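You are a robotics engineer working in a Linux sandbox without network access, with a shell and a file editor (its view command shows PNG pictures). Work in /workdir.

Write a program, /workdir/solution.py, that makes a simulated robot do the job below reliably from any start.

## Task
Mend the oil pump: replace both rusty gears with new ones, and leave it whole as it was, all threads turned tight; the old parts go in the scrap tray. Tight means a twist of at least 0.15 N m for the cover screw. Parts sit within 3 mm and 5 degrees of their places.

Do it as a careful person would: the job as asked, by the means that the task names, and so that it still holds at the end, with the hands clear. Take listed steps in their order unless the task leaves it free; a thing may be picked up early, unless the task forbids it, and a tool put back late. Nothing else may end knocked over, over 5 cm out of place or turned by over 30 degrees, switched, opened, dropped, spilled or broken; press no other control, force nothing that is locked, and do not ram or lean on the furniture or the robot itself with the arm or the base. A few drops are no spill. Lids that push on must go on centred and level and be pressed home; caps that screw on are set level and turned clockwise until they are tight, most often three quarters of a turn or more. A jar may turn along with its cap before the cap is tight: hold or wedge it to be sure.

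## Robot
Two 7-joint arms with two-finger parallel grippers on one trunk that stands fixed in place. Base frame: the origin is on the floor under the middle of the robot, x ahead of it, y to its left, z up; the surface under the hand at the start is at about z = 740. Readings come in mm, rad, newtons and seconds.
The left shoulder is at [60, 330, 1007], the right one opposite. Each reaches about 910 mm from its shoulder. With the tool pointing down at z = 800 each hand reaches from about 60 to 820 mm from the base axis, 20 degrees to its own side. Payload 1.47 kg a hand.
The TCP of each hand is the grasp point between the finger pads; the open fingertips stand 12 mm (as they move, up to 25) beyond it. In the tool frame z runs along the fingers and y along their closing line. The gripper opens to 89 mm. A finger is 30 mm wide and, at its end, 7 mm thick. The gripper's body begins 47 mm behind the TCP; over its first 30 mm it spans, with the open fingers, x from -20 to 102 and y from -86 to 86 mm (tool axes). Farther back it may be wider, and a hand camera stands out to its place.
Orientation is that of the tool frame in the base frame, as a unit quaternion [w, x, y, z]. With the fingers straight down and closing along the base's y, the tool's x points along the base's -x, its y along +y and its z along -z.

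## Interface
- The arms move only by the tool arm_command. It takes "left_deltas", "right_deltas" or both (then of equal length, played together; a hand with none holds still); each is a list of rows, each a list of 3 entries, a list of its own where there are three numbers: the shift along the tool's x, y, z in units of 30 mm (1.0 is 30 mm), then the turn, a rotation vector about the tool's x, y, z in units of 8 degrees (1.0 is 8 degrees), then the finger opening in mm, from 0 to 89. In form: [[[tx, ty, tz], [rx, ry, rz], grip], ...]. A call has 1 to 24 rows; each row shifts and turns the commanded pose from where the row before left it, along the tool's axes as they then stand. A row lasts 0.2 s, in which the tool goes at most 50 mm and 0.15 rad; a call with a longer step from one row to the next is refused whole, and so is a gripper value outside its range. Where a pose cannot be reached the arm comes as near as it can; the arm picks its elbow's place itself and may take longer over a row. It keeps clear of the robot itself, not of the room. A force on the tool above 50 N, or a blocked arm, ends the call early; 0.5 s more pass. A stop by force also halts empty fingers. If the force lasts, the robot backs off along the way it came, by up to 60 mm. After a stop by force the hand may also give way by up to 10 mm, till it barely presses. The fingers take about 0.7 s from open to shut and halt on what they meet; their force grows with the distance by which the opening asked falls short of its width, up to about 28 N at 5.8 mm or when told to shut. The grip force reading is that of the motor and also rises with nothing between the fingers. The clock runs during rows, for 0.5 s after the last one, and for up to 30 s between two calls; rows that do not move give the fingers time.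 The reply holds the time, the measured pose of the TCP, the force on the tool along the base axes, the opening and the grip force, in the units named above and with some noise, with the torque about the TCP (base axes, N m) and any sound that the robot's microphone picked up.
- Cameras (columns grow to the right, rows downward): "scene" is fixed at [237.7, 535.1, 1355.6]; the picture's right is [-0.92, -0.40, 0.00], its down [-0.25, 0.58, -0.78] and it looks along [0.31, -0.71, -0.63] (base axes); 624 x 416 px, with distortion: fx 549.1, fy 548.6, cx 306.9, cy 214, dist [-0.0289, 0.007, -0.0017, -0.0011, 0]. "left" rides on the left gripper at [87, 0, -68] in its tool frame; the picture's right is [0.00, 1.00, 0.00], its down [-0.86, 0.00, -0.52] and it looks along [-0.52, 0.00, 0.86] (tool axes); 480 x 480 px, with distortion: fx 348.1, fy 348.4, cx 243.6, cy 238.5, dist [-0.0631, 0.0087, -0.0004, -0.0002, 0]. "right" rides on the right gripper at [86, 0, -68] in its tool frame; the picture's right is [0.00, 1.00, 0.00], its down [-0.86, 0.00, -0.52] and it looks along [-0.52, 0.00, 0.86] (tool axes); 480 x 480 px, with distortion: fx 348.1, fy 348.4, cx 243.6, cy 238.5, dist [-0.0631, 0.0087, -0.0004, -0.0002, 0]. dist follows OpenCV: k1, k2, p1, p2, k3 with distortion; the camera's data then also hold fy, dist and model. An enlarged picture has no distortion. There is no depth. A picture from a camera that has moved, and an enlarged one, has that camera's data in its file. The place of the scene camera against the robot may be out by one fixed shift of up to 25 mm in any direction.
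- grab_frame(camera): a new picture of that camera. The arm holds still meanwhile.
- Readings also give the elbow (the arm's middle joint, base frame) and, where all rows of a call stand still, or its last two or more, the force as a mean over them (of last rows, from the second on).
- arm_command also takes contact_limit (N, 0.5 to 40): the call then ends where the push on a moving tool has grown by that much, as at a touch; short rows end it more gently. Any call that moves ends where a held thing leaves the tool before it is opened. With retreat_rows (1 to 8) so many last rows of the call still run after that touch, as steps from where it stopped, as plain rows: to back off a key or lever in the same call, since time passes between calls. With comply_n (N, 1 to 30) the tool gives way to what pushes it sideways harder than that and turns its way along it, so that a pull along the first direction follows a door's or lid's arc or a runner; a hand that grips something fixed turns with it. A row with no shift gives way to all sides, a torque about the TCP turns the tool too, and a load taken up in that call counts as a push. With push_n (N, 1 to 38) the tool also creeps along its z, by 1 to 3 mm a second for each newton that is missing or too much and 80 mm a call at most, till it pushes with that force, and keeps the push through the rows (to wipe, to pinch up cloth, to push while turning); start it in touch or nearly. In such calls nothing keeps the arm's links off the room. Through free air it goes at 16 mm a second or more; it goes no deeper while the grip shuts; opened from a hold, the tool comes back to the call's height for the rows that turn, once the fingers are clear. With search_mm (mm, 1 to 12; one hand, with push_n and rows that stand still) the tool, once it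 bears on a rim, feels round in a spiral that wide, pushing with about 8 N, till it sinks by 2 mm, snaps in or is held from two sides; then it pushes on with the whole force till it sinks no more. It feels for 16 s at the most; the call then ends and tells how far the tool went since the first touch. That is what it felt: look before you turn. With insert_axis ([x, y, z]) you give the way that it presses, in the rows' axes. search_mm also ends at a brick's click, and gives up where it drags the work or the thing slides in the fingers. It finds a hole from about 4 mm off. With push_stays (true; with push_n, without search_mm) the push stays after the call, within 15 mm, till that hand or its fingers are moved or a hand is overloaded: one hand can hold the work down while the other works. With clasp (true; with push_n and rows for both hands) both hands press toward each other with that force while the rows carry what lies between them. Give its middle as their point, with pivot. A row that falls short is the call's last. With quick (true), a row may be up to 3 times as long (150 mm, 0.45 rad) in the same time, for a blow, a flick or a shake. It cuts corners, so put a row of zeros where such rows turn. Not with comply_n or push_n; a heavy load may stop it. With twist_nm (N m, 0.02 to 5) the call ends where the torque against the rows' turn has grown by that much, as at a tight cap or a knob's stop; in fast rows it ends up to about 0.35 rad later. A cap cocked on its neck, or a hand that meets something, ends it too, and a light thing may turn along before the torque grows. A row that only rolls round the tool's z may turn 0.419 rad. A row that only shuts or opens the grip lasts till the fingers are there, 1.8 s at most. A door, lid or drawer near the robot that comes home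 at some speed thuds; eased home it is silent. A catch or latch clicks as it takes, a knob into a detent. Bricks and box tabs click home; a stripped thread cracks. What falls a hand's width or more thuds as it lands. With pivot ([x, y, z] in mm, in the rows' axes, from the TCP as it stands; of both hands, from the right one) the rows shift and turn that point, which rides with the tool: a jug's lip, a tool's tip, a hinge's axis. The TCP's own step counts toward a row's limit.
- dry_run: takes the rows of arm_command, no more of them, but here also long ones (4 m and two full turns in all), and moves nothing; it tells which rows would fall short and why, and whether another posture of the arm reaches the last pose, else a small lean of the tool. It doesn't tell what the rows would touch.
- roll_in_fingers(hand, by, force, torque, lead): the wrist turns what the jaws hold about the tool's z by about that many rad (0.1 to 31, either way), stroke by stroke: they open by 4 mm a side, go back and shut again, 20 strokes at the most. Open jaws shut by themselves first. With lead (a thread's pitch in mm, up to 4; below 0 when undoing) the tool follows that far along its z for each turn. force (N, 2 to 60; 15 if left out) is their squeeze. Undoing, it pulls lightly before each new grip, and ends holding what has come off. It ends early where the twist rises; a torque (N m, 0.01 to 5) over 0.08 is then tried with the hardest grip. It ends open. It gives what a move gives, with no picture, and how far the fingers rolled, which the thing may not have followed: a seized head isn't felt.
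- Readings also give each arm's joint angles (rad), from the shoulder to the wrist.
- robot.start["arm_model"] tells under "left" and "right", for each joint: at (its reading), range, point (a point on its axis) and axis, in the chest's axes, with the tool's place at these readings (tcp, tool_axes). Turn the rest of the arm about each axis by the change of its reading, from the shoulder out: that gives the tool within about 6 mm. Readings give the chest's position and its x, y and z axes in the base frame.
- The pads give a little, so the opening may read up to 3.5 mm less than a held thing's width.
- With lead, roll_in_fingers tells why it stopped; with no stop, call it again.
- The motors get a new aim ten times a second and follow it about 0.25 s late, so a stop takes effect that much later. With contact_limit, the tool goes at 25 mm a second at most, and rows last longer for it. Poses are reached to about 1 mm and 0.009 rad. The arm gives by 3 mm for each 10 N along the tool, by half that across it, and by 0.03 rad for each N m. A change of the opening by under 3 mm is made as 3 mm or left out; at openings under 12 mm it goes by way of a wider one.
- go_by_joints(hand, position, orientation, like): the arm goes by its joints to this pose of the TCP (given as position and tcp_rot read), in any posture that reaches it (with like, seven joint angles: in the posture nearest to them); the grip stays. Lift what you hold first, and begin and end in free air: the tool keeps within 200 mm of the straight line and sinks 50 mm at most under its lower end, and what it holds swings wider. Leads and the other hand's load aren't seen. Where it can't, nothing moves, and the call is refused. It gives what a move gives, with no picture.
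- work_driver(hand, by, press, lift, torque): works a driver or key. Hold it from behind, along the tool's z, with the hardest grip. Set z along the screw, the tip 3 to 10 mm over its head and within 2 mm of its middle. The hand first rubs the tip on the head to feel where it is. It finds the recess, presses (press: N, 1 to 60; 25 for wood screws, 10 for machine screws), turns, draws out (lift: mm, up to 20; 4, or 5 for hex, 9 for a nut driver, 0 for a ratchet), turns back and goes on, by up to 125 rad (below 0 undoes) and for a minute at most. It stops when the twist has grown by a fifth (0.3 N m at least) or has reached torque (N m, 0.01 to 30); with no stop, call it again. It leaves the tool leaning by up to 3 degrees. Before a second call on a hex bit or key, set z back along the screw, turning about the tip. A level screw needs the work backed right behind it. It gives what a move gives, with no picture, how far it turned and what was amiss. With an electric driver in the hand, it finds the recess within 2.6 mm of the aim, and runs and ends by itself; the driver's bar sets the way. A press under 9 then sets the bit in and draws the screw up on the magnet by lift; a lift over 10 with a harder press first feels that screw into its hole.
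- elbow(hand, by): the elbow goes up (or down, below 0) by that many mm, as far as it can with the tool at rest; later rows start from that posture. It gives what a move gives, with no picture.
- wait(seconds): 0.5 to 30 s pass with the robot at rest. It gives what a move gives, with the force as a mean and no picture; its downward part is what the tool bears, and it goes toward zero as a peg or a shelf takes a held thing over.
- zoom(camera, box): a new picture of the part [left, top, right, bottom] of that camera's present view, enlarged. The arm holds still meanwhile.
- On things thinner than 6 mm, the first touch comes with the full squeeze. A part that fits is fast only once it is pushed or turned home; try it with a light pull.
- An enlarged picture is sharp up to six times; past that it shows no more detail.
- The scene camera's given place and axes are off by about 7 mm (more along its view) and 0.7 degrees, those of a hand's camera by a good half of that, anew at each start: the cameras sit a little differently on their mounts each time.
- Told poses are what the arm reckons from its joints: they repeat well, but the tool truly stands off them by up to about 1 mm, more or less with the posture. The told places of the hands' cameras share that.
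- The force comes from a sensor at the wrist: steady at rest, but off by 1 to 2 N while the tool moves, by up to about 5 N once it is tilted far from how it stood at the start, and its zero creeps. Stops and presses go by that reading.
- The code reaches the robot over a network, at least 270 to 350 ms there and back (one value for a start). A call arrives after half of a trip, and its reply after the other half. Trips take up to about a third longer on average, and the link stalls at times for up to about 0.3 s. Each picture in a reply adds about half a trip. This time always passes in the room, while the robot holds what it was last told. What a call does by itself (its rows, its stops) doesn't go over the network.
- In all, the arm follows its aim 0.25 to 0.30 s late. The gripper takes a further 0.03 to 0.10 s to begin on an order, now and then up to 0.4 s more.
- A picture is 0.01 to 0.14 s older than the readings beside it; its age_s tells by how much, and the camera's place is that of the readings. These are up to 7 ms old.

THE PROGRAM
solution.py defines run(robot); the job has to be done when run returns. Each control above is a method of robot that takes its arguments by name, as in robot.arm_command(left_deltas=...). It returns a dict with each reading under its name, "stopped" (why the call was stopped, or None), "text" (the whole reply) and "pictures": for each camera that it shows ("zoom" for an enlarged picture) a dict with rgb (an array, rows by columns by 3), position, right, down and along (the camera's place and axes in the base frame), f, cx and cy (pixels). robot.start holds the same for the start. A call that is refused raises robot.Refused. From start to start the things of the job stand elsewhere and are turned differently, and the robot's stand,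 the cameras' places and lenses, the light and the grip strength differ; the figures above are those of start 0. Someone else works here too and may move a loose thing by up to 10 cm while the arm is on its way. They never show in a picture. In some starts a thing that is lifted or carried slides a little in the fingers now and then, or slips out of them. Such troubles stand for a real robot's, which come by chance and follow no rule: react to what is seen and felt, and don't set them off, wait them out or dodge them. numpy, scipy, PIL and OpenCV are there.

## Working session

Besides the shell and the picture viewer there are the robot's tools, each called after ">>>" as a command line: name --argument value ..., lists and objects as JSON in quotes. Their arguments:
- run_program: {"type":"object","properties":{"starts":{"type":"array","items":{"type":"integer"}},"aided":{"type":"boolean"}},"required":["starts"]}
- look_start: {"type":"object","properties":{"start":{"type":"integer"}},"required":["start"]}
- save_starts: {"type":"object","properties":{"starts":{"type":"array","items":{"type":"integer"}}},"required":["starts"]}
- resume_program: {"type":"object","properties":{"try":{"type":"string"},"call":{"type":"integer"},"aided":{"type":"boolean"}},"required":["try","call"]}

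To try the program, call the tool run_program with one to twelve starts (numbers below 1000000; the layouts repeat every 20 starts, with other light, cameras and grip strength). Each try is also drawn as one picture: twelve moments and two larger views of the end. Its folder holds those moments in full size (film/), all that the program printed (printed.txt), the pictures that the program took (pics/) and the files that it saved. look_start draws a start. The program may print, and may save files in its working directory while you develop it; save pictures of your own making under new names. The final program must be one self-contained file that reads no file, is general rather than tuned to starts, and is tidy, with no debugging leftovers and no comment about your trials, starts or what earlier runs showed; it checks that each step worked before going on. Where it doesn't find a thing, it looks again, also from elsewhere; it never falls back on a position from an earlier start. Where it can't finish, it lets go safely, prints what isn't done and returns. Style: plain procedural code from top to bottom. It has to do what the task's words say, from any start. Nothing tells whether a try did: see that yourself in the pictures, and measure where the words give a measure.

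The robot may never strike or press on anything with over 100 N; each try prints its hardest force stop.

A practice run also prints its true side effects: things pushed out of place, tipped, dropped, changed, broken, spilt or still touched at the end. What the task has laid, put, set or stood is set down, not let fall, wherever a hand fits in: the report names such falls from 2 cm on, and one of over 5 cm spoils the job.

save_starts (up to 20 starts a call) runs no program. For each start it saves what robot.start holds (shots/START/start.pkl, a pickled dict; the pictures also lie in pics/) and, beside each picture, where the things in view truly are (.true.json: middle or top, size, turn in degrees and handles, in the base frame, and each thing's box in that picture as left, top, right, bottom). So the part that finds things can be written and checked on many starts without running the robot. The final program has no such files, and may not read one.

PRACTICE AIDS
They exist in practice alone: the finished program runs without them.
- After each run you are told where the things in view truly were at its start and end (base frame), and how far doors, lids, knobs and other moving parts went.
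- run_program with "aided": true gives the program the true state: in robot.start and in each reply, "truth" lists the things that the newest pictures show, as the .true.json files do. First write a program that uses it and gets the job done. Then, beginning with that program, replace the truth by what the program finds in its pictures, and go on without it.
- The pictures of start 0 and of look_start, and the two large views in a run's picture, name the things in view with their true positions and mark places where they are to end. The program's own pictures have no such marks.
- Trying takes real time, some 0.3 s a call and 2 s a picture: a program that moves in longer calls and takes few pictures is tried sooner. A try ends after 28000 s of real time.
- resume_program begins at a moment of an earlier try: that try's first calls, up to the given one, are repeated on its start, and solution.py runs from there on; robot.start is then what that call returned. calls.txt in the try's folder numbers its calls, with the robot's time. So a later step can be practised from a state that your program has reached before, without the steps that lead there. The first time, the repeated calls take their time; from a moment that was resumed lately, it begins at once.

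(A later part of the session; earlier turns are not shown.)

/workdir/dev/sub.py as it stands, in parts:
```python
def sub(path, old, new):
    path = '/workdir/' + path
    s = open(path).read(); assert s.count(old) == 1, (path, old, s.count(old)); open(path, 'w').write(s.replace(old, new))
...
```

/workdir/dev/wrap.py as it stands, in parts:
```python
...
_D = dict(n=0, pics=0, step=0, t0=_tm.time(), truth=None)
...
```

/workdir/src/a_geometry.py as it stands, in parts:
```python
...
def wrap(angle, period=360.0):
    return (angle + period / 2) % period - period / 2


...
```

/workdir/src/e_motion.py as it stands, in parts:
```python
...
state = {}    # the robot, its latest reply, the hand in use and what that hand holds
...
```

```bash
cd /workdir && cat src/g_job.py
```

```text
# ---------------------------------------------------------------- the job

OLD_GEARS = {-1: 'old gear 1', 1: 'old gear 2'}
NEW_GEARS = {-1: 'new gear 1', 1: 'new gear 2'}
SEATS = {'plate': flat_pose(0, 0, HOUSING_TOP, 0), 'cover': flat_pose(0, 0, PLATE_TOP, 0)}
STROKE, TIGHT = 240, 0.3


def begin(robot):
    start = robot.start
    things.clear()
    fitted.clear()
    state.update(robot=robot, reply=start, at_rest=True, hand='left', opening=89, held=None, width=0, astray=set(), searches=0,
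                 corrections={hand: np.zeros(6) for hand in HANDS}, overview=[])
    state['mounts'] = {hand: relative(tool(hand), (start['pictures'][hand]['position'], axes_of(start['pictures'][hand])))
                       for hand in HANDS}
    state['lenses'] = {hand: lens_of(start['pictures'][hand]) for hand in HANDS}
    state['first looks'] = [picture_from(hand, start['pictures'][hand]) for hand in HANDS]


def find_pump():
    pictures = state['first looks']
    if state['tries']:
        use(HANDS[state['tries'] % 2])
        outward = OUTWARD[state['hand']]
        travel(rolled_pose(state['hand'], np.array([330 + 30 * state['tries'], 40 * state['tries'] * outward, 1090]), 30 * outward), 89)
        pictures = [look()]
    share, pose = discover('pump', pictures, (500, 0))
    if share < 0.33:
        raise Mishap('the pump is not to be seen')
    fitted.update(SEATS)
    fitted.update({name: flat_pose(side * SEAT_SPAN, 0, GEAR_SEAT, 0) for side, name in OLD_GEARS.items()})
    place_pump((at_height(pose[0], TABLE), pose[1]))
    state['worker'] = max(HANDS, key=lambda hand: arm_state(hand, hand_pose(pose[0], 0))[0])
    if not state['tries']:
        state.update(hand=state['worker'], opening=89)


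def calibrate(worker):
    """Measures how a hand's camera really sits, from views of the pump with the wrist rolled differently."""
    hand = state['worker'] if worker else next(hand for hand in HANDS if hand != state['worker'])
    use(hand)
    state['corrections'][hand] = np.zeros(6)
    middle, pictures = pump_point(0, 50), []
    for back, height, roll, half in ((40, 240, 50, 95), (0, 165, 290, 110), (0, 165, 170, 110), (0, 165, 50, 110)):
        pose = rolled_pose(hand, at_height(middle, TABLE + height + 12 * state['tries']) - [back, 0, 0], roll * OUTWARD[hand])
        travel(within_reach(hand, pose, 18), 89)
        pictures.append(look(around(middle, half)))
    share, correction, pose = camera_error(PUMP_SHUT, things['pump'], pictures)
    if share < 0.5:
        raise Mishap(f'the views of the pump by the {hand} camera do not agree')
    state['corrections'][hand] = correction
    place_pump(pose)
    view_bench()


def view_bench():
    """Two pictures from high up of the side of the bench that lies before the hand in use."""
    hand = state['hand']
    aside = (130 if hand == 'left' else -200) * (1, 0.3, 1.6)[state['tries'] // 2 % 3]
    for back in (0, 150):
        pose = rolled_pose(hand, at_height(things['pump'][0] + [-back, aside, 0], TABLE + 350), 25 * OUTWARD[hand])
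        travel(within_reach(hand, pose, 25), 89)
        state['overview'].append(look())


def find_things():
    if state['tries']:
        use(HANDS[state['tries'] % 2])
        view_bench()
    for name in ('tray', 'gear block', 'key block', 'leaflet'):
        if name not in things:
            pictures = [apart_from(picture, things) for picture in state['overview']]
            share, pose = discover(name, pictures, things['pump'][0] - [120, 0, 0])
            if share > 0.42:
                things[name] = at_height(pose[0], TABLE), pose[1]
    if 'key block' in things and 'key' not in things:
        match_key(showing(state['overview'], things['key block'][0] + 85 * UP))
    needed = ('tray', 'key') + ('gear block', 'leaflet') * (state['tries'] < 2)
    missing = [name for name in needed if name not in things]
    if missing:
        raise Mishap(f"the {' and the '.join(missing)} cannot be seen")


def find_new_gear(name):
    if state['tries']:
        use(HANDS[state['tries'] % 2])
        view_bench()
    pictures = [apart_from(picture, things, 4) for picture in state['overview'][-4:]]
    grid = ground(things['pump'][0] + [-40, -60, 22], 260 + 25 * state['tries'], 2)
    for point in likely_places(pictures, metal_cue, grid, 18, 3):
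        if inspect_gear(name, at_height(point, TABLE)):
            return
    raise Mishap(f'the {name} is not to be seen')


def stand_new_gear(name):
    stand(name, [state['worker']])


def socket_turn(top, picture):
    """The direction of the corners of a screw's socket, from the dark and light round its far rim."""
    ring = np.c_[circle(3.1, corners=120), np.full(120, -0.6)]
    shade = np.log(sample(picture['image'], to_pixels(picture, top + ring[:, None]))[:, 0].mean(1) + 0.02)
    away = at_height(top - picture['camera'][0], 0)
    weights = (ring @ away / length(away) + 1).clip(0)
    darkness = ndimage.uniform_filter1d(shade, 20, mode='wrap') - shade
    return np.degrees(np.angle(weights * darkness @ (ring[:, 0] + 1j * ring[:, 1]) ** 6)) / 6


def sight_screw(side, roll):
    """Measures the key and a screw from just above; gives how far the screw is out and the tool's pose with the key in it."""
    if state['held'] == 'key' and (length(state['hold'][0][:2]) > 2.5 or not 60 < state['hold'][0][2] < 82):
        stow_key()
    fetch('key', [state['worker']])
    home = pump_point(side * SCREW_SPAN, HEAD_TOP)
    rotation = rolled_pose(state['hand'], home, roll)[1]
    travel((home + 29 * UP - rotation @ state['hold'][0], rotation))
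    whole = look(np.vstack([around(home, 35), corners_of(KEY, compose(tool(), state['hold']))]))
    close = look(around(home + 14 * UP, 20))
    measure_hold(whole, close)
    measure_pump(whole)
    home = pump_point(side * SCREW_SPAN, HEAD_TOP)
    share, head = max((settle(HEAD, flat_pose(*home + rise * UP, 0), [past_load(close)], (1.5, 1, 0.6, 0.4), (0.15, 0.15, 1, 5))
                       for rise in range(0, 15, 2)), key=lambda result: result[0])
    if share < 0.5:
        raise Mishap('the head of the screw is not to be seen')
    rotation = turn('z', wrap(socket_turn(head[0], close) - heading(rotation @ state['hold'][1][:, 0]), 60)) @ rotation
    return head[0][2] - home[2], (head[0] - SOCKET_DEPTH * UP - rotation @ state['hold'][0], rotation)


def twist_felt():
    """The torque with which the screw resists a clockwise turn."""
    return float(reading('wrist_torque')[2]) - state['torque zero']


def set_key_in(goal):
    """Aims a little toward the shoulder, since the arm gives outward when it presses."""
    state['torque zero'] = float(reading('wrist_torque')[2])
    inward = SHOULDERS[state['hand']][:2] - goal[0][:2]
    press_home(nudged(goal, 0.3 * inward / length(inward)), 1.8, 8, 8)
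    state['seat'] = tool()[0][2]


def unwind():
    """Turns the tool until the key is slack in the socket."""
    for _ in range(8):
        if abs(twist_felt()) > 0.06:
            play(roll_rows(1.5 * np.sign(twist_felt()) + 22 * twist_felt()))


def next_bite(stroke):
    """After a stroke, draws the key out, turns it back and sets it in again; tells whether it went to the due depth."""
    unwind()
    shortfall = 0.3 * (4 - reading('ft_force')[2])
    play([row((0, 0, -10)), row()] + roll_rows(-stroke) + [row(), row(), row((0, 0, 4)), row((0, 0, 3.6 + shortfall))]
         + wriggle_rows(2.4, 10))
    state['seat'] += PITCH * stroke / 360
    return tool()[0][2] < state['seat'] + 1.5


def draw_key_out():
    """A key that sticks in the socket is worked loose, not torn out."""
    height = tool()[0][2] + 15
    for _ in range(8):
        unwind()
        if not move(raised(tool(), height - tool()[0][2]), contact_limit=12):
            return
        if reading('ft_force')[2] < -5:
            play([row((0, 0, 2))] + roll_rows(6) + roll_rows(-6))
    raise Mishap('the key sticks in the screw')


def undo_screw(side):
    """Turns a screw out and leaves it standing in the cover.

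    A screw that has only just caught in its thread will not turn back, so the last stroke begins with a short turn inward."""
    turned_through = False
    for _ in range(10):
        rise, goal = sight_screw(side, 75)
        if turned_through and rise > THREAD_LENGTH - 1.3:
            return
        set_key_in(goal)
        degrees = 60 * round((THREAD_LENGTH - rise) / PITCH * 6 - 1)
        strokes = [min(STROKE, degrees - done) for done in range(0, degrees, STROKE)]
        turned_through = (all(not play(roll_rows(stroke), twist_nm=0.5) and next_bite(stroke) for stroke in strokes)
                          and not play(roll_rows(-30) + [row()]) and not play(roll_rows(30 + STROKE), twist_nm=0.5))
        draw_key_out()
    raise Mishap('the screw does not come out')


def snug():
    """Turns on in small steps; tells whether the twist got high enough before the wrist's end."""
    for _ in range(30):
        if twist_felt() < TIGHT and arm_state(state['hand'], tool())[1] > 15:
            play(roll_rows(-3 - 20 * (TIGHT - twist_felt())))
    return twist_felt() >= TIGHT


def tighten_screw(side):
    """Runs a screw in until its twist is well above the least asked, and sees that its head is down."""
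    tight = False
    for _ in range(8):
        rise, goal = sight_screw(side, 300)
        if tight and rise > 2:
            undo_screw(side)
            raise Mishap('the screw binds before it is home')
        if tight:
            return
        set_key_in(goal)
        for _ in range(13):
            if play(roll_rows(-STROKE, 12), twist_nm=0.12) or twist_felt() > 0.12:
                tight = snug()
                break
            if not next_bite(-STROKE):
                break
        draw_key_out()
    raise Mishap('the screw does not go down')


def stow_key():
    fetch('key', [state['worker']])

    def goal():
        return holding_at(flat_pose(*things['key block'][0][:2], TABLE + KEY_DEPTH, state['key yaw']))

    travel(raised(goal(), 50))
    picture = look(np.vstack([corners_of(KEY_BLOCK, things['key block']), corners_of(KEY, compose(tool(), state['hold']))]))
    measure_hold(picture)
    measure_loose('key block', picture)
    press_home(goal(), 7, 4, 5)
    let_go()
    things['key'] = flat_pose(*things['key block'][0][:2], TABLE + KEY_DEPTH, state['key yaw'])


def take_key():
    state['key yaw'] = yaw_of(things['key'])
    fetch('key', [state['worker']])


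def lay_aside(name):
    fetch(name, [state['worker']])
    set_down([state['worker']])


def take_cover_off():
    if state['tries'] in (2, 4) and 'cover' in fitted:
        for side in SIDES:
            undo_screw(side)
    lay_aside('cover')


def seated_gear(picture, side):
    """The share of edges met, and the pose in the pump's frame, of the gear in one of the seats."""
    poses = [compose(things['pump'], flat_pose(side * SEAT_SPAN, 0, GEAR_SEAT, yaw)) for yaw in range(0, 36, 4)]
    share, pose = match(GEAR_SEATED, poses, [picture], 1, 0.5, (0.5, 0.5, 5, 3))
    return share, relative(things['pump'], pose)


def note_old_gears():
    """Looks how the old gears mesh, so that the new ones can be set the same way."""
    yaw = yaw_of(things['pump'])
    travel(easiest([state['hand']], [hand_pose(pump_point(0, 130), yaw + half) for half in (0, 180)], 40)[1], 40)
    picture = look(around(pump_point(0, HOUSING_TOP), 55))
    measure_pump(picture)
    share, pose = seated_gear(picture, -1)
    if share < 0.3:
        raise Mishap('the old gears are not to be seen')
    state['mesh'] = yaw_of(pose)


def scrap(name):
    if name in things and (abs(local(things['tray'], things[name][0])) < [56, 51, 40]).all():
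        return
    fetch(name, reaching(things['tray'][0]) or HANDS)

    def goal():
        spots = [placed(things['tray'], [x, y, 4]) for x, y in mirrored((25, 18))]
        poses = [standing_at(spot, hand_pose(spot, yaw)[1]) for spot in spots for yaw in range(0, 360, 30)]
        choice = easiest([state['hand']], poses, state['release'], ['tray'])
        if not choice:
            raise Mishap('there is no room in the tray')
        return choice[1]

    planned, tray = goal(), things['tray']
    travel(raised(planned, 45))
    picture = look()
    measure_hold(picture)
    measure_loose('tray', picture)
    spot = placed(things['tray'], at_height(local(tray, compose(planned, state['hold'])[0]), 4))
    rest_on(standing_at(spot, planned[1]))


def put_in(name, seats, hover):
    """Sets the held part into the pump at the handiest of these seats and checks that it sits."""
    def goal(seat):
        return holding_at(compose(things['pump'], seat))

    roll = arm_state(state['hand'], tool())[1]
    seat = min(seats, key=lambda seat: abs(wrap(yaw_of(goal(seat)) - yaw_of(things['pump']), 180))
               + abs(arm_state(state['hand'], goal(seat))[1] - roll) / 100)
    travel(raised(goal(seat), hover))
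    picture = look(around(pump_point(0, HOUSING_TOP + 15), 62))
    measure_hold(picture)
    measure_pump(picture)
    press_home(goal(seat), 3.5, 8, 8 if kind_of(name) == 'gear' else 2)
    let_go()
    fitted[name] = seat
    move(raised(tool(), 45), 20)
    picture = look(around(pump_point(0, HOUSING_TOP + 10), 58))
    measure_pump(picture)
    body = GEAR_SEATED if kind_of(name) == 'gear' else BODIES[name]
    share, pose = settle(body, things[name], [picture], (4, 2.5, 1.5, 0.8, 0.5), (0.7, 0.7, 5, 3, 1, 1))
    fitted[name] = relative(things['pump'], pose)
    if share < 0.3 or length(pose[0] - things[name][0]) > 2.5 or tilt_of(pose) > 4:
        raise Mishap(f'the {name} does not sit as it should')


def fit_gear(side):
    fetch(NEW_GEARS[side], reaching(pump_point(side * SEAT_SPAN, 0)))
    phase = state['mesh'] if side < 0 else 18 - yaw_of(fitted[NEW_GEARS[-1]])
    put_in(NEW_GEARS[side], [flat_pose(side * SEAT_SPAN, 0, GEAR_SEAT, phase + 36 * tooth) for tooth in range(10)], 42)


def fit_lid(name):
    fetch(name, [state['worker']])
    put_in(name, [SEATS[name]], 30)


def attempt(step, *arguments):
    """Runs a step until it has worked; before each try it finds whatever has gone astray."""
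    state['failed'] = []
    for tries in range(7):
        state['tries'] = tries
        try:
            for name in sorted(state['astray']):
                seek(name)
            step(*arguments)
            return True
        except (Mishap, state['robot'].Refused) as mishap:
            print(f'Setback: {mishap}.')
    return False


def clear_hands():
    empty_hand()
    park()


def run(robot):
    begin(robot)
    steps = [('find the pump', find_pump),
             ("check the helping hand's camera", calibrate, False),
             ("check the working hand's camera", calibrate, True),
             ('find the tray and the key', find_things)]
    for name in NEW_GEARS.values():
        steps += [(f'find {name}', find_new_gear, name)]
    for name in NEW_GEARS.values():
        steps += [(f'stand {name} upright', stand_new_gear, name)]
    steps += [('take the key', take_key),
              ('undo the first screw', undo_screw, -1),
              ('undo the second screw', undo_screw, 1),
              ('put the key back', stow_key),
              ('take the cover off', take_cover_off),
              ('take the wear plate off', lay_aside, 'plate'),
              ('look at the old gears', note_old_gears),
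              ('put the first old gear in the tray', scrap, OLD_GEARS[-1]),
              ('put the second old gear in the tray', scrap, OLD_GEARS[1]),
              ('fit the first new gear', fit_gear, -1),
              ('fit the second new gear', fit_gear, 1),
              ('fit the wear plate', fit_lid, 'plate'),
              ('fit the cover', fit_lid, 'cover'),
              ('take the key again', take_key),
              ('tighten the first screw', tighten_screw, -1),
              ('tighten the second screw', tighten_screw, 1),
              ('put the key away', stow_key)]
    undone, stuck = [], False
    for title, step, *arguments in steps:
        if stuck or not attempt(step, *arguments):
            undone.append(title)
            only_scrap_lost = step is scrap and state['astray'] == set(arguments)
            stuck = stuck or not only_scrap_lost
            state['astray'].clear()
    attempt(clear_hands)
    print('Not done: ' + '; '.join(undone) + '.' if undone else 'The pump is mended.')
```

```bash
cd /workdir && cat dev/wrap.py dev/build.py dev/sm.py dev/lg.sh dev/mv.sh dev/sub.py
```

```text
# ================================================================ DEV WRAPPER (not part of the final program)
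import pickle as _pk, time as _tm, os as _os, traceback as _tb, base64 as _b64, zlib as _zl
np.set_printoptions(suppress=True, linewidth=220, precision=1)
_D = dict(n=0, pics=0, step=0, t0=_tm.time(), truth=None)
RESUME = None
STOP_AFTER = None
INJECT = 0
#CONFIG


def _log(*a):
    print('%6.1f #%d' % (state['reply']['time_s'], _D['n']), *a, flush=True)


def _ps(p):
    return '%s yaw %.1f tilt %.1f' % (np.round(p[0], 1).tolist(), yaw_of(p), tilt_of(p))


def _tr(names):
    return [(t['name'], t['centre'], t['yaw'], t['tilt']) for t in _D['truth'] or [] if 'centre' in t and any(n in t['name'] for n in names)]


_call = call
def call(control, **a):
    r = _call(control, **a)
    _D['n'] += 1
    if r.get('truth'): _D['truth'] = r['truth']
    if control in ('arm_command', 'wait', 'elbow'):
        h = state['hand']; rows = a.get(h + '_deltas', [])
        lim = {k: v for k, v in a.items() if not k.endswith('deltas')}
        extra = [l for l in r['text'].split('\n') if not l.startswith(('left_', 'right_', 'chest', 'time_s', 'stopped')) and 'joints allow' not in l]
        with open('moves.txt', 'a') as f:
            f.write('%6.1f #%d %s %s rows %d %s p %s roll %.1f lean %.1f F %s T %s w %.1f gf %.0f j %s bend %.0f | %s | %s\n' % (
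                r['time_s'], _D['n'], h, control[:4], len(rows), lim or '', r[h + '_position'], arm_state(h, tool())[1], 180 - tilt_of(tool()),
                r[h + '_ft_force'], r[h + '_wrist_torque'], r[h + '_width'], r[h + '_gripper_force'], np.degrees(r[h + '_joint angles']).round().astype(int).tolist(), wrist_bend(h, tool()), (r['stopped'] or '')[:110], ' '.join(extra)[:200]))
        if any('sound' in l or 'heard' in l for l in extra): _log('   SOUND', ' '.join(extra)[:200])
        if r['stopped'] and 'as much as was asked' not in r['stopped']: _log('   STOP', r['stopped'][:200])
    return r


def _overlay(p, items):
    im = (p['image'] * 160 * (0.6 + 0.4 * p['open'][..., None])).clip(0, 255).astype(np.uint8)
    im = cv2.resize(im, None, fx=1.5, fy=1.5, interpolation=cv2.INTER_CUBIC)
    for body, pose in items:
        i = seen_edges(body, pose, p['camera'][0])
        a, b = [(to_pixels(p, placed(pose, body['points'][i] + s * body['steps'][i])) + 0.5) * 1.5 - 0.5 for s in (-0.2, 0.2)]
        for q, r in zip(a, b): cv2.line(im, tuple(int(x) for x in q * 16), tuple(int(x) for x in r * 16), (0, 255, 0), 1, cv2.LINE_AA, 4)
    return im[..., ::-1]


def _dump(tag, body, pose, pictures, share):
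    for p in pictures[-2:]:
        cv2.imwrite('f%03d_%s_%02d.jpg' % (p.get('id', 0), tag.replace(' ', ''), share * 100), _overlay(p, [(body, pose)]))


_look = look
def look(points=None):
    p = _look(points)
    _D['pics'] += 1; p['id'] = _D['pics']
    _pk.dump(dict(p, image=(p['image'] * 160).round().astype(np.uint8), open=p['open'].astype(np.uint8), truth=_D['truth'], things=dict(things), fitted=dict(fitted),
                  held=state['held'], hold=state.get('hold')), open('p%03d.pkl' % p['id'], 'wb'))
    return p


def _name(body):
    return next((k for k, v in globals().items() if v is body), '?')


_fit = fit
def fit(body, arrange, spreads, reaches, numbers=None):
    n, s = _fit(body, arrange, spreads, reaches, numbers)
    _D.setdefault('fits', []).append((s, body, *arrange(n), n))
    return n, s


def _spy(name, truths=()):
    f = globals()[name]
    def g(*a, **k):
        outer = _D.get('fits', []); _D['fits'] = []; t = _tm.time()
        try:
            return f(*a, **k)
        finally:
            fits = _D['fits']; _D['fits'] = outer
            if fits:
                s, body, pose, pics, n = max(fits, key=lambda x: x[0]) if name != 'camera_error' else fits[-1]
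                _log('  ', name, a[0] if isinstance(a[0], str) else '', _name(body), 'pic', [p.get('id') for p in pics], 'share %.2f' % s, _ps(pose), 'n', np.round(n, 2).tolist() if name in ('measure_hold', 'camera_error') else '',
                     [(round(tilt_of(x[2])), round(float(x[0]), 2)) for x in fits] if name == 'match_gear' else '', '%.1fs' % (_tm.time() - t))
                if _D['truth']:
                    near = sorted(_tr(['']), key=lambda t: length(np.array(t[1]) - pose[0]))[:2]
                    _log('        truth', near)
                _dump(_name(body), body, pose, pics, s)
    globals()[name] = g


for _n in ('measure_pump', 'measure_hold', 'measure_loose', 'match_gear', 'match_key', 'discover', 'camera_error', 'seated_gear', 'look_round_for', 'fell_on_something', 'sight_screw', 'put_in'):
    _spy(_n)


def _trace(name, show):
    if name not in globals(): return
    f = globals()[name]
    def g(*a, **k):
        r = f(*a, **k)
        _log('  ', name, show(r, *a))
        return r
    globals()[name] = g


_trace('take', lambda r, name, c: '%s by %s opening %d w %.1f lean %.0f hold %s' % (name, c[0], c[2], state['width'], 180 - tilt_of(c[1]), np.round(state['hold'][0], 1)))
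_trace('rest_on', lambda r, goal: 'at %s dz %.1f lean %.0f' % (np.round(goal[0]), tool()[0][2] - goal[0][2], 180 - tilt_of(goal)))
_trace('next_bite', lambda r, *a: '%s %s F %s T %.2f' % (r, np.round(tool()[0], 1), reading('ft_force'), twist_felt()))
_trace('sight_screw', lambda r, *a: 'rise %.1f roll %.0f hold %s' % (r[0], arm_state(state['hand'], r[1])[1], np.round(state['hold'][0], 1)))
_trace('snug', lambda r: '%s T %.2f roll %.0f w %.1f' % (r, twist_felt(), arm_state(state['hand'], tool())[1], reading('width')))
_unwind = unwind
def unwind():
    t, r, w, n = twist_felt(), arm_state(state['hand'], tool())[1], reading('width'), _D['n']; _unwind()
    if n != _D['n']: _log('   unwind from %.2f roll %.1f w %.1f to %.2f roll %.1f calls %d' % (t, r, w, twist_felt(), arm_state(state['hand'], tool())[1], _D['n'] - n))
_press_home = press_home
def press_home(goal, *a):
    n = _D['n']
    try: _press_home(goal, *a)
    finally: _log('   press_home', state['held'], 'calls', _D['n'] - n, 'off', np.round(tool()[0] - goal[0], 1), 'tip', np.round(compose(tool(), state['hold'])[0] - compose(goal, state['hold'])[0], 1), 'lean %.1f' % (180 - tilt_of(goal)), 'F', reading('ft_force'))


import sys as _sys
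_travel = travel
def travel(goal, opening=None):
    _travel(goal, opening)
    where = _sys._getframe(1).f_code.co_name
    if INJECT and state['held'] and where in ('set_down', 'scrap', 'put_in'):
        rng = _D.setdefault('rng', np.random.default_rng(int(abs(state['robot'].start['left_position'][0]) * 10)))
        key = (state['held'], where)
        if key not in _D.setdefault('done', set()):
            _D['done'].add(key)
            if rng.random() < INJECT:
                _log('   INJECT', key)
                up = {'set_down': 18, 'scrap': 0, 'put_in': 0}[where]
                w = state['width'] + 8
                play([row((0, 0, -up)), row(), row(opening=w), row(opening=w), row(opening=w), row(), row(), row(), row(), row()])


def _save(tag):
    keep = {k: v for k, v in state.items() if k not in ('robot', 'first looks', 'reply') and (k != 'overview' or _D['step'] < 6)}
    _pk.dump((keep, dict(things), dict(fitted), {k: _D[k] for k in ('n', 'pics', 'step')}), open('ck_%s.pkl' % tag, 'wb'))


class _Halt(BaseException): pass


_attempt = attempt
def attempt(step, *a):
    if RESUME and _D['step'] < _D['from']:
        _D['step'] += 1
        return True
    if STOP_AFTER is not None and _D['step'] > STOP_AFTER: raise _Halt()
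    _save('%02d' % _D['step'])
    _log('== step', _D['step'], step.__name__, a, 'real %.0f' % (_tm.time() - _D['t0']))
    ok = _attempt(step, *a)
    if not ok and HALT_ON_FAIL: raise _Halt()
    _D['step'] += 1
    return ok


_begin = begin
def begin(robot):
    if not RESUME: return _begin(robot)
    keep, th, ft, d = _pk.loads(_zl.decompress(_b64.b64decode(RESUME)))
    state.update(keep, robot=robot, reply=robot.start); things.update(th); fitted.update(ft)
    _D.update(n=d['n'], pics=d['pics'] + 100); _D['from'] = d['step']
    call('wait', seconds=0.5)
    #PATCH


_run = run
def run(robot):
    try:
        _run(robot)
    except _Halt:
        print('HALT')
    except Exception:
        print(_tb.format_exc())
    _save('end')
    _log('END real %.0f' % (_tm.time() - _D['t0']))
"""build.py final | dev [resume=path/ck.pkl] [stop=N] [halt=0] [patch=code]"""
import sys, glob, base64, zlib
src = ''.join(open(f).read() for f in sorted(glob.glob('/workdir/src/*.py')))
if sys.argv[1] == 'dev':
    o = dict(a.split('=', 1) for a in sys.argv[2:])
    cfg = 'HALT_ON_FAIL = %s\n' % o.get('halt', '1')
    if 'resume' in o: cfg += 'RESUME = %r\n' % base64.b64encode(zlib.compress(open(o['resume'], 'rb').read())).decode()
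    if 'inject' in o: cfg += 'INJECT = %s\n' % o['inject']
    if 'stop' in o: cfg += 'STOP_AFTER = %s\n' % o['stop']
    src += open('/workdir/dev/wrap.py').read().replace('#CONFIG', cfg).replace('#PATCH', o.get('patch', ''))
    if 'exp' in o: src += open(o['exp']).read() + '\ndef _run(robot):\n    begin(robot)\n    state.update(tries=0, failed=[])\n    experiment()\n'
open('/workdir/solution.py', 'w').write(src)
compile(src, 'solution.py', 'exec'); print(len(src.split('\n')), 'lines')
"""sm.py run... : one-screen summary of dev runs"""
import sys, re, glob
import numpy as np
for run in sorted(sum([glob.glob('/workdir/runs/%s*' % a) for a in sys.argv[1:]], [])):
    L = open(run + '/printed.txt').read().split('\n')
    print('##', run.split('/')[-1], [l for l in L if 'mended' in l or 'Not done' in l or 'Traceback' in l], L[-2][:40])
    step = 0; out = []
    for l in L:
        l = re.sub(' +', ' ', l)
        m = re.search(r'== step (\d+)', l)
        if m: step = int(m.group(1))
        if 'Setback' in l or 'SOUND' in l or ('STOP' in l and 'torque grew' not in l): out.append('s%d %s' % (step, l[:130]))
        m = re.search(r'measure_hold +(\w+) .*share ([\d.]+).* n \[(.*)\]', l)
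        if m:
            n = np.array(eval(m.group(3)))
            if np.abs(n[:3]).max() > 2 or np.abs(n[3:5]).max() > 2.5 or float(m.group(2)) < 0.4: out.append('s%d hold %s %s %s' % (step, m.group(1), m.group(2), n.round(1).tolist()))
        m = re.search(r'press_home (.*) calls (\d+) (.*) tip', l)
        if m and int(m.group(2)) > 2: out.append('s%d press %s x%s' % (step, m.group(1), m.group(2)))
        m = re.search(r'(measure_pump|measure_loose|put_in|seated_gear|camera_error|match_key|sight_screw HEAD)(.*?) pic.*share ([\d.]+)', l)
        if m and float(m.group(3)) < 0.52: out.append('s%d low %s%s %s' % (step, m.group(1), m.group(2), m.group(3)))
    print('  ' + '; '.join(out))
    T = '\n'.join(L)
    print('  bites %d missed %d; takes %d; snug %s' % (T.count('next_bite'), T.count('next_bite False'), len(re.findall(r'# *\d+ +take ', T)), re.findall(r'snug (\w+ T [-\d.]+)', T)),
          'rises', re.findall(r'sight_screw rise ([-\d.]+)', T))
#!/bin/bash
# lg.sh run [from-step [to-step]] : compact log
f=/workdir/runs/$1/printed.txt
sed -n "/== step ${2:-0} /,/== step ${3:-99} /p" $f | grep -v "truth\|measure_pump\|  HEAD pic" | sed -E 's/ +/ /g; s/pic \[[0-9, ]*\] //; s/stopped in row//; s/the commanded pose.*//; s/ [0-9.]+s$//; s/ n $//' | cut -c1-${W:-170}
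#!/bin/bash
awk -v a=$2 -v b=$3 '{n=substr($2,2)+0} n>=a && n<=b' /workdir/runs/$1/moves.txt | sed -E 's/ +/ /g; s/ (left|right) arm_//; s/stopped in row/STOP/; s/\((left|right) hand\)//; s/; the commanded.*//; s/the torque grew by the amount asked/twist/; s/the force on the tool changed by as much as was asked/touch/; s/contact_limit/cl/; s/, /,/g' | cut -c1-${W:-200}
def sub(path, old, new):
    path = '/workdir/' + path
    s = open(path).read(); assert s.count(old) == 1, (path, old, s.count(old)); open(path, 'w').write(s.replace(old, new))
def between(path, a, b, new):
    path = '/workdir/' + path
    s = open(path).read(); i = s.index(a); j = s.index(b, i + 1) if b else len(s); open(path, 'w').write(s[:i] + new + s[j:])
```

```bash
cd /workdir && python3 - <<'E'
import sys; sys.path.insert(0,'dev')
from sub import *
sub('dev/wrap.py', """def _log(*a):
    print('%6.1f #%d' % (state['reply']['time_s'], _D['n']), *a, flush=True)
""", """import builtins as _bi
def _log(*a):
    with open('log.txt', 'a') as f: _bi.print('%6.1f #%d' % (state['reply']['time_s'], _D['n']), *a, file=f)


def print(*a):
    _bi.print(*a)
    with open('log.txt', 'a') as f: _bi.print(*a, file=f)
""")
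sub('dev/sm.py', "L = open(run + '/printed.txt').read().split('\\n')", "import os; L = open(run + ('/log.txt' if os.path.exists(run + '/log.txt') else '/printed.txt')).read().split('\\n')")
sub('dev/lg.sh', "f=/workdir/runs/$1/printed.txt", "f=/workdir/runs/$1/log.txt; [ -f $f ] || f=/workdir/runs/$1/printed.txt")
E
python3 dev/sm.py 032
```

```text
## 032_start43 ['The pump is mended.']  979.4 #445 END real 1867
  s6 Setback: the new gear 1 has left the fingers.; s16 Setback: the old gear 2 has left the fingers.; s18 Setback: the new gear 2 has left the fingers.
  bites 36 missed 0; takes 12; snug ['True T 0.35', 'True T 0.34'] rises ['0.1', '7.4', '-0.2', '7.3', '7.0', '-0.4', '7.6', '0.1']
## 032_start52 ['The pump is mended.'] 1058.1 #473 END real 1876
  s13 Setback: the plate has left the fingers.; s18 Setback: the new gear 2 has left the fingers.; s19 Setback: the plate has left the fingers.
  bites 36 missed 0; takes 13; snug ['True T 0.31', 'True T 0.37'] rises ['-0.1', '7.6', '-0.2', '7.4', '6.9', '-0.8', '6.7', '-0.8']
## 032_start54 ['Not done: fit the first new gear; fit the second new gear; fit the wear plate; fit the cover; take the key again; tighten the first screw; tighten the second screw; put the key away.'] 1353.2 #744 END real 2296
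  s6 Setback: the new gear 1 has left the fingers.; s6 hold GEAR 0.72 [-0.5, -0.0, 1.2, -0.7, 5.0, 0.1]; s10 hold KEY 0.69 [-0.5, 0.2, 2.9, -0.1, -0.4, 0.0]; s10 press key x29; s10 Setback: the key does not go in.; s10 press key x29; s10 Setback: the key does not go in.; s10 press key x29; s10 Setback: the key does not go in.; s10 hold KEY 0.83 [-1.6, 0.1, 3.1, -0.2, 0.6, 0.3]; s10 hold KEY 0.67 [-0.5, -0.0, 5.2, -0.1, -0.5, -0.1]; s10 hold KEY 0.70 [0.2, 0.0, 4.1, -0.0, -0.3, 0.1]; s13 Setback: the plate has left the fingers.; s16 hold GEAR 0.38 [-2.0, -0.2, 1.5, -0.1, -1.4, 4.0]; s17  944.9 #481 STOP stopped in row 8 (left hand): the held thing left the tool; the commanded pose is now the measured one; s17 Setback: the new gear 1 has left the fingers.; s17 Setback: the new gear 1 is not to be seen.; s17 Setback: the new gear 1 is not to be seen.; s17 Setback: the new gear 1 is not to be seen.; s17 Setback: the new gear 1 is not to be seen.; s17 Setback: the new gear 1 is not to be seen.; s17 Setback: the new gear 1 is not to be seen.
  bites 18 missed 2; takes 13; snug [] rises ['0.1', '7.5', '-0.1', '0.7', '0.7', '0.7', '0.6', '1.7', '8.3']
## 032_start56 ['Not done: fit the cover; take the key again; tighten the first screw; tighten the second screw; put the key away.']  972.7 #495 END real 1763
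  s9 hold KEY 0.75 [0.7, 0.3, 3.5, -0.2, 0.5, -0.0]; s10 hold KEY 0.84 [0.9, 0.0, 2.4, -0.0, 1.3, 0.0]; s13  420.7 #175 STOP stopped in row 4 (right hand): the held thing left the tool; the commanded pose is now the measured one; s13 Setback: the plate has left the fingers.; s13 Setback: no hand has room to take the plate.; s13 Setback: no hand has room to take the plate.; s13 Setback: no hand has room to take the plate.; s13 Setback: could not take the plate: the fingers shut to 0 mm.; s13  468.0 #200 STOP stopped in row 1 (right hand): the force on the tool passed its limit at 50 N (the readings are from after the st; s13 Setback: could not take the plate: the fingers shut to 0 mm.; s16 hold GEAR 0.38 [-0.7, 0.0, 1.1, 0.2, -1.0, -4.0]; s17 hold GEAR 0.81 [0.4, 0.1, 3.9, -0.0, 0.6, -1.3]; s18 low measure_loose new gear 2 GEAR 0.08; s18 Setback: the new gear 2 is no longer where it was.; s19 Setback: the plate has left the fingers.; s20 Setback: the cover has left the fingers.; s20 Setback: could not take the cover: it did not come up.; s20 Setback: could not take the cover: it did not come up.; s20 Setback: no hand has room to take the cover.; s20 Setback: no hand has room to take the cover.; s20 Setback: no hand has room to take the cover.; s20 Setback: no hand has room to take the cover.
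  bites 18 missed 3; takes 14; snug [] rises ['0.0', '1.5', '7.0', '-0.1', '0.7', '7.3', '7.7']
## 032_start57 ['The pump is mended.'] 1075.8 #472 END real 1963
  s3 low match_key KEY 0.41; s8 low measure_loose key KEY 0.24; s8 Setback: the key is no longer where it was.; s9 hold KEY 0.79 [-0.3, 0.2, 5.8, -0.2, -0.7, 0.0]; s10 hold KEY 0.84 [0.4, -0.0, 2.2, 0.0, 0.1, -0.0]; s12 Setback: the cover has left the fingers.; s16 Setback: the old gear 2 has left the fingers.; s17 Setback: the new gear 1 has left the fingers.; s17 press new gear 1 x18; s18 Setback: the new gear 2 has left the fingers.; s19 Setback: the plate has left the fingers.; s23 hold KEY 0.85 [0.1, 0.1, 2.7, -0.1, 0.2, 0.1]; s23 hold KEY 0.85 [1.0, -0.4, 4.1, 0.3, 1.0, 0.0]; s23 press key x29; s23 Setback: the key does not go in.; s23 hold KEY 0.86 [-0.3, 0.7, 4.1, -0.5, -0.2, -0.1]
  bites 36 missed 4; takes 14; snug ['True T 0.31', 'True T 0.36'] rises ['-0.0', '1.6', '7.1', '-0.3', '2.5', '6.9', '7.7', '0.2', '8.1', '6.0', '2.6', '2.5', '1.0']
## 032_start59 ['The pump is mended.'] 1022.5 #432 END real 1868
  s10 hold KEY 0.80 [0.3, -0.2, 2.2, 0.2, 0.4, -0.0]; s15  429.0 #178 STOP stopped in row 1 (left hand): the held thing left the tool; the commanded pose is now the measured one; s15 Setback: could not take the old gear 1: it did not come up.; s15 Setback: the old gear 1 has left the fingers.; s16 Setback: the old gear 2 has left the fingers.; s17 Setback: the new gear 1 has left the fingers.; s19 Setback: the plate has left the fingers.; s20 Setback: the cover has left the fingers.; s20 Setback: could not take the cover: it did not come up.; s22 hold KEY 0.77 [1.1, 0.2, 4.9, -0.2, 0.9, -0.0]; s23 hold KEY 0.87 [0.4, 0.0, 6.5, -0.0, 0.6, 0.1]
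  bites 36 missed 3; takes 13; snug ['True T 0.40', 'True T 0.35'] rises ['0.1', '7.3', '-0.3', '5.6', '7.6', '7.0', '5.3', '-0.4', '6.4', '3.2', '-0.8']
## 032_start60 ['The pump is mended.'] 1080.3 #473 END real 1912
  s13 Setback: the plate has left the fingers.; s13 low measure_loose plate PLATE 0.10; s13 Setback: the plate is no longer where it was.; s15 low measure_loose tray TRAY 0.47; s16 Setback: the old gear 2 has left the fingers.; s19 Setback: the plate has left the fingers.
  bites 36 missed 0; takes 17; snug ['True T 0.38', 'True T 0.34'] rises ['-0.1', '6.6', '-0.3', '6.5', '8.1', '0.7', '7.8', '0.3']
## 032_start75 ['Not done: fit the cover; take the key again; tighten the first screw; tighten the second screw; put the key away.'] 1057.2 #482 END real 1834
  s6 Setback: the new gear 1 has left the fingers.; s7 Setback: the new gear 2 has left the fingers.; s12 Setback: the cover has left the fingers.; s13 Setback: the plate has left the fingers.; s16 hold GEAR 0.40 [-1.3, 0.0, -4.4, 0.1, -1.0, 1.4]; s18 Setback: the new gear 2 has left the fingers.; s20 Setback: the cover has left the fingers.; s20  985.1 #444 STOP stopped in row 3 (left hand): the held thing left the tool; the commanded pose is now the measured one; s20 Setback: the left hand did not get to its goal (stopped in row 3 (left hand): the held thing left the tool; the commanded pose is ; s20 Setback: could not take the cover: it did not come up.; s20 Setback: could not take the cover: it did not come up.; s20 Setback: no hand has room to take the cover.; s20 Setback: no hand has room to take the cover.; s20 Setback: no hand has room to take the cover.
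  bites 18 missed 0; takes 20; snug [] rises ['-0.0', '7.5', '-0.2', '7.6']
```

```bash
cd /workdir && W=200 dev/lg.sh 032_start54 10 11; echo; W=200 dev/lg.sh 032_start57 23 24
```

```text
 417.2 #197 == step 10 undo_screw (1,) real 736
 424.8 #203 measure_hold KEY share 0.67 [499.6, 35.7, 856.3] yaw -138.6 tilt 0.3 n [0.15, 0.03, -0.15, -0.01, 0.04, -0.06]
 424.8 #203 sight_screw rise -0.1 roll 94 hold [ 0.3 -0.1 69.8]
 432.2 #205 press_home key calls 2 off [ 0.6 -0.4 0.3] tip [ 0.8 -0.4 0.3] lean 0.0 F [-0.1 0. 0.7]
 440.4 #207 next_bite False [500.2 35.2 894.5] F [-1.7 0.2 6.6] T 0.02
 448.5 #214 measure_hold KEY share 0.69 [499.7, 35.8, 852.7] yaw -138.9 tilt 0.4 n [-0.48, 0.15, 2.9, -0.14, -0.4, 0.0]
 448.5 #214 sight_screw rise 0.7 roll 91 hold [ 1.2 0.1 70.2]
 504.4 #243 press_home key calls 29 off [ 0.5 -0.4 31.9] tip [ 0.5 -0.1 31.9] lean 0.0 F [-0.2 0.1 -0.1]
Setback: the key does not go in.
 509.6 #249 measure_hold KEY share 0.67 [499.5, 35.1, 857.3] yaw -138.9 tilt 0.8 n [0.88, 0.12, -1.23, -0.08, 0.1, 0.16]
 509.6 #249 sight_screw rise 0.7 roll 91 hold [ 2. 0.2 69. ]
 563.8 #278 press_home key calls 29 off [ 0.7 -0.7 33.6] tip [ 0.7 -0.6 33.6] lean 0.0 F [-0.3 0.2 -0.4]
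Setback: the key does not go in.
 569.4 #284 measure_hold KEY share 0.68 [499.0, 34.7, 856.0] yaw -138.8 tilt 0.3 n [0.59, 0.32, -0.19, -0.2, 0.69, -0.2]
 569.4 #284 sight_screw rise 0.7 roll 91 hold [ 2.6 0.5 68.9]
 623.2 #313 press_home key calls 29 off [-0.1 -1.4 32.9] tip [ 0.1 -1.1 32.9] lean 0.0 F [-0.5 0.5 -0.2]
Setback: the key does not go in.
 630.0 #318 measure_hold KEY share 0.83 [316.5, -70.2, 794.3] yaw -103.6 tilt 1.3 n [-1.57, 0.07, 3.08, -0.23, 0.62, 0.27]
 630.0 #318 measure_loose key block KEY_BLOCK share 0.80 [317.2, -69.7, 739.5] yaw -102.8 tilt 0.0 n
 636.8 #320 press_home key calls 2 off [ 0.4 -0.1 0.1] tip [ 0.4 -0. 0.1] lean 0.8 F [-0.7 0.4 0.5]
 643.7 #326 measure_loose key KEY share 0.88 [317.7, -70.2, 745.8] yaw -103.5 tilt 0.0 n
 650.9 #329 take key by left opening 40 w 15.6 lean 0 hold [ 0.6 0. 69.7]
 657.1 #335 measure_hold KEY share 0.67 [500.5, 35.2, 849.7] yaw -138.8 tilt 0.7 n [-0.51, -0.03, 5.23, -0.14, -0.5, -0.08]
 657.1 #335 sight_screw rise 0.6 roll 92 hold [ 0.1 -0. 74.9]
 663.8 #337 press_home key calls 2 off [ 0.6 -0.3 0.6] tip [ 0.3 -0.5 0.6] lean 0.0 F [-0.3 0.5 0.8]
 671.9 #339 next_bite False [500.7 35.5 902.5] F [-3.2 2.8 11.6] T 0.01
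 680.4 #346 measure_hold KEY share 0.70 [500.0, 35.2, 851.5] yaw -138.9 tilt 0.9 n [0.25, 0.04, 4.12, -0.02, -0.26, 0.11]
 680.4 #346 sight_screw rise 1.7 roll 88 hold [ 0.3 0. 79. ]
 687.0 #348 press_home key calls 2 off [-0.3 -0.2 1. ] tip [ 0.2 -0.5 1. ] lean 0.0 F [-0.3 0. 0.1]
 695.1 #350 next_bite True [500.2 35.3 903.1] F [-0.7 0.5 2.3] T 0.00
 703.2 #352 next_bite True [500.6 35.4 904.2] F [-1.3 1. 4. ] T 0.01
 711.3 #354 next_bite True [500.4 35.3 904.7] F [-1.4 1. 4.5] T 0.02
 719.4 #356 next_bite True [500.2 35.5 905.8] F [-1.4 1. 4.7] T 0.00
 727.5 #358 next_bite True [500.1 35.1 906.8] F [-1.4 1.1 4.7] T 0.00
 735.5 #360 next_bite True [500.2 35.2 907.5] F [-1.2 1.1 4.5] T 0.01
 742.8 #362 next_bite True [500.3 35.5 908.1] F [-1.2 1.2 4.6] T -0.01
 762.5 #372 measure_hold KEY share 0.70 [499.8, 35.6, 855.4] yaw -139.1 tilt 0.7 n [-0.09, 0.02, 0.56, -0.02, 0.13, -0.06]
 762.5 #372 sight_screw rise 8.3 roll 90 hold [ 0.2 0. 79.6]
 762.5 #372 == step 11 stow_key () real 1628

 863.9 #385 == step 23 tighten_screw (1,) real 1642
 868.6 #389 measure_hold KEY share 0.84 [499.7, -113.1, 855.8] yaw -33.5 tilt 0.2 n [0.15, -0.01, -0.27, -0.01, -0.07, 0.04]
 868.6 #389 sight_screw rise 8.1 roll 272 hold [-0.3 -0.1 70. ]
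 875.5 #391 press_home key calls 2 off [ 0.6 -0.3 -0.8] tip [ 0.7 -0.3 -0.8] lean 0.0 F [ 0.7 0.1 -0.5]
 885.7 #393 next_bite True [ 499.6 -113.5 897.9] F [ 1.8 -1.1 0.4] T 0.00
 896.1 #395 next_bite True [ 499.9 -113.5 897. ] F [ 0.6 -0.3 1.7] T 0.00
 906.2 #397 next_bite False [ 500. -113.6 898.9] F [-0.1 -1.4 5.7] T 0.01
 911.2 #402 measure_hold KEY share 0.85 [500.2, -112.7, 853.9] yaw -34.3 tilt 0.3 n [0.13, 0.12, 2.7, -0.09, 0.19, 0.09]
 911.2 #402 sight_screw rise 6.0 roll 271 hold [-0.2 -0. 72.7]
 918.0 #404 press_home key calls 2 off [ 0.6 -0.4 -1. ] tip [ 0.7 -0.3 -1. ] lean 0.0 F [0.7 0.3 0.2]
 928.1 #406 next_bite True [ 499.8 -113.7 898. ] F [ 1. -1.1 2.2] T 0.02
 938.3 #408 next_bite True [ 499.9 -113.5 897.1] F [ 2. -2.1 1.5] T 0.02
 948.5 #410 next_bite True [ 499.9 -113.7 896.4] F [ 2. -1.7 1.6] T 0.01
 958.7 #412 next_bite False [ 501. -112.6 904.2] F [-2.7 -2.1 15.2] T 0.02
 964.0 #417 measure_hold KEY share 0.85 [498.6, -112.6, 851.5] yaw -33.9 tilt 1.0 n [0.99, -0.39, 4.09, 0.3, 0.95, 0.02]
 964.0 #417 sight_screw rise 2.6 roll 274 hold [ 0.8 -0.4 76.7]
1018.6 #446 press_home key calls 29 off [-0.3 -1. 32.7] tip [-0.7 -1.1 32.7] lean 0.0 F [ 0.3 0.5 -0.9]
Setback: the key does not go in.
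1021.6 #450 measure_hold KEY share 0.86 [500.5, -112.4, 852.2] yaw -33.9 tilt 0.8 n [-0.29, 0.67, 4.12, -0.53, -0.18, -0.07]
1021.6 #450 sight_screw rise 2.5 roll 274 hold [ 0.5 0.3 80.9]
1028.4 #452 press_home key calls 2 off [ 0.7 -0.3 -1. ] tip [ 0.7 -0.1 -1. ] lean 0.0 F [ 0.4 0.3 -0.4]
1038.6 #454 next_bite True [ 500.6 -114.5 902.8] F [-0.7 -0.4 1.6] T 0.00
1048.8 #456 next_bite True [ 500.4 -114.6 902. ] F [-1.1 -0.5 2. ] T 0.00
1050.1 #457 STOP  3 (right hand): the torque grew by the amount asked; 
1052.2 #459 snug True T 0.36 roll 246 w 16.0
1053.4 #460 unwind from 0.36 roll 246.1 w 16.0 to -0.01 roll 255.1 calls 1
1059.2 #465 measure_hold KEY share 0.87 [500.0, -113.0, 855.6] yaw -33.7 tilt 0.7 n [-0.1, -0.22, -0.04, 0.18, -0.11, -0.1]
1059.2 #465 sight_screw rise 1.0 roll 312 hold [ 0.4 0. 80.8]
1059.2 #465 == step 24 stow_key () real 1942
```

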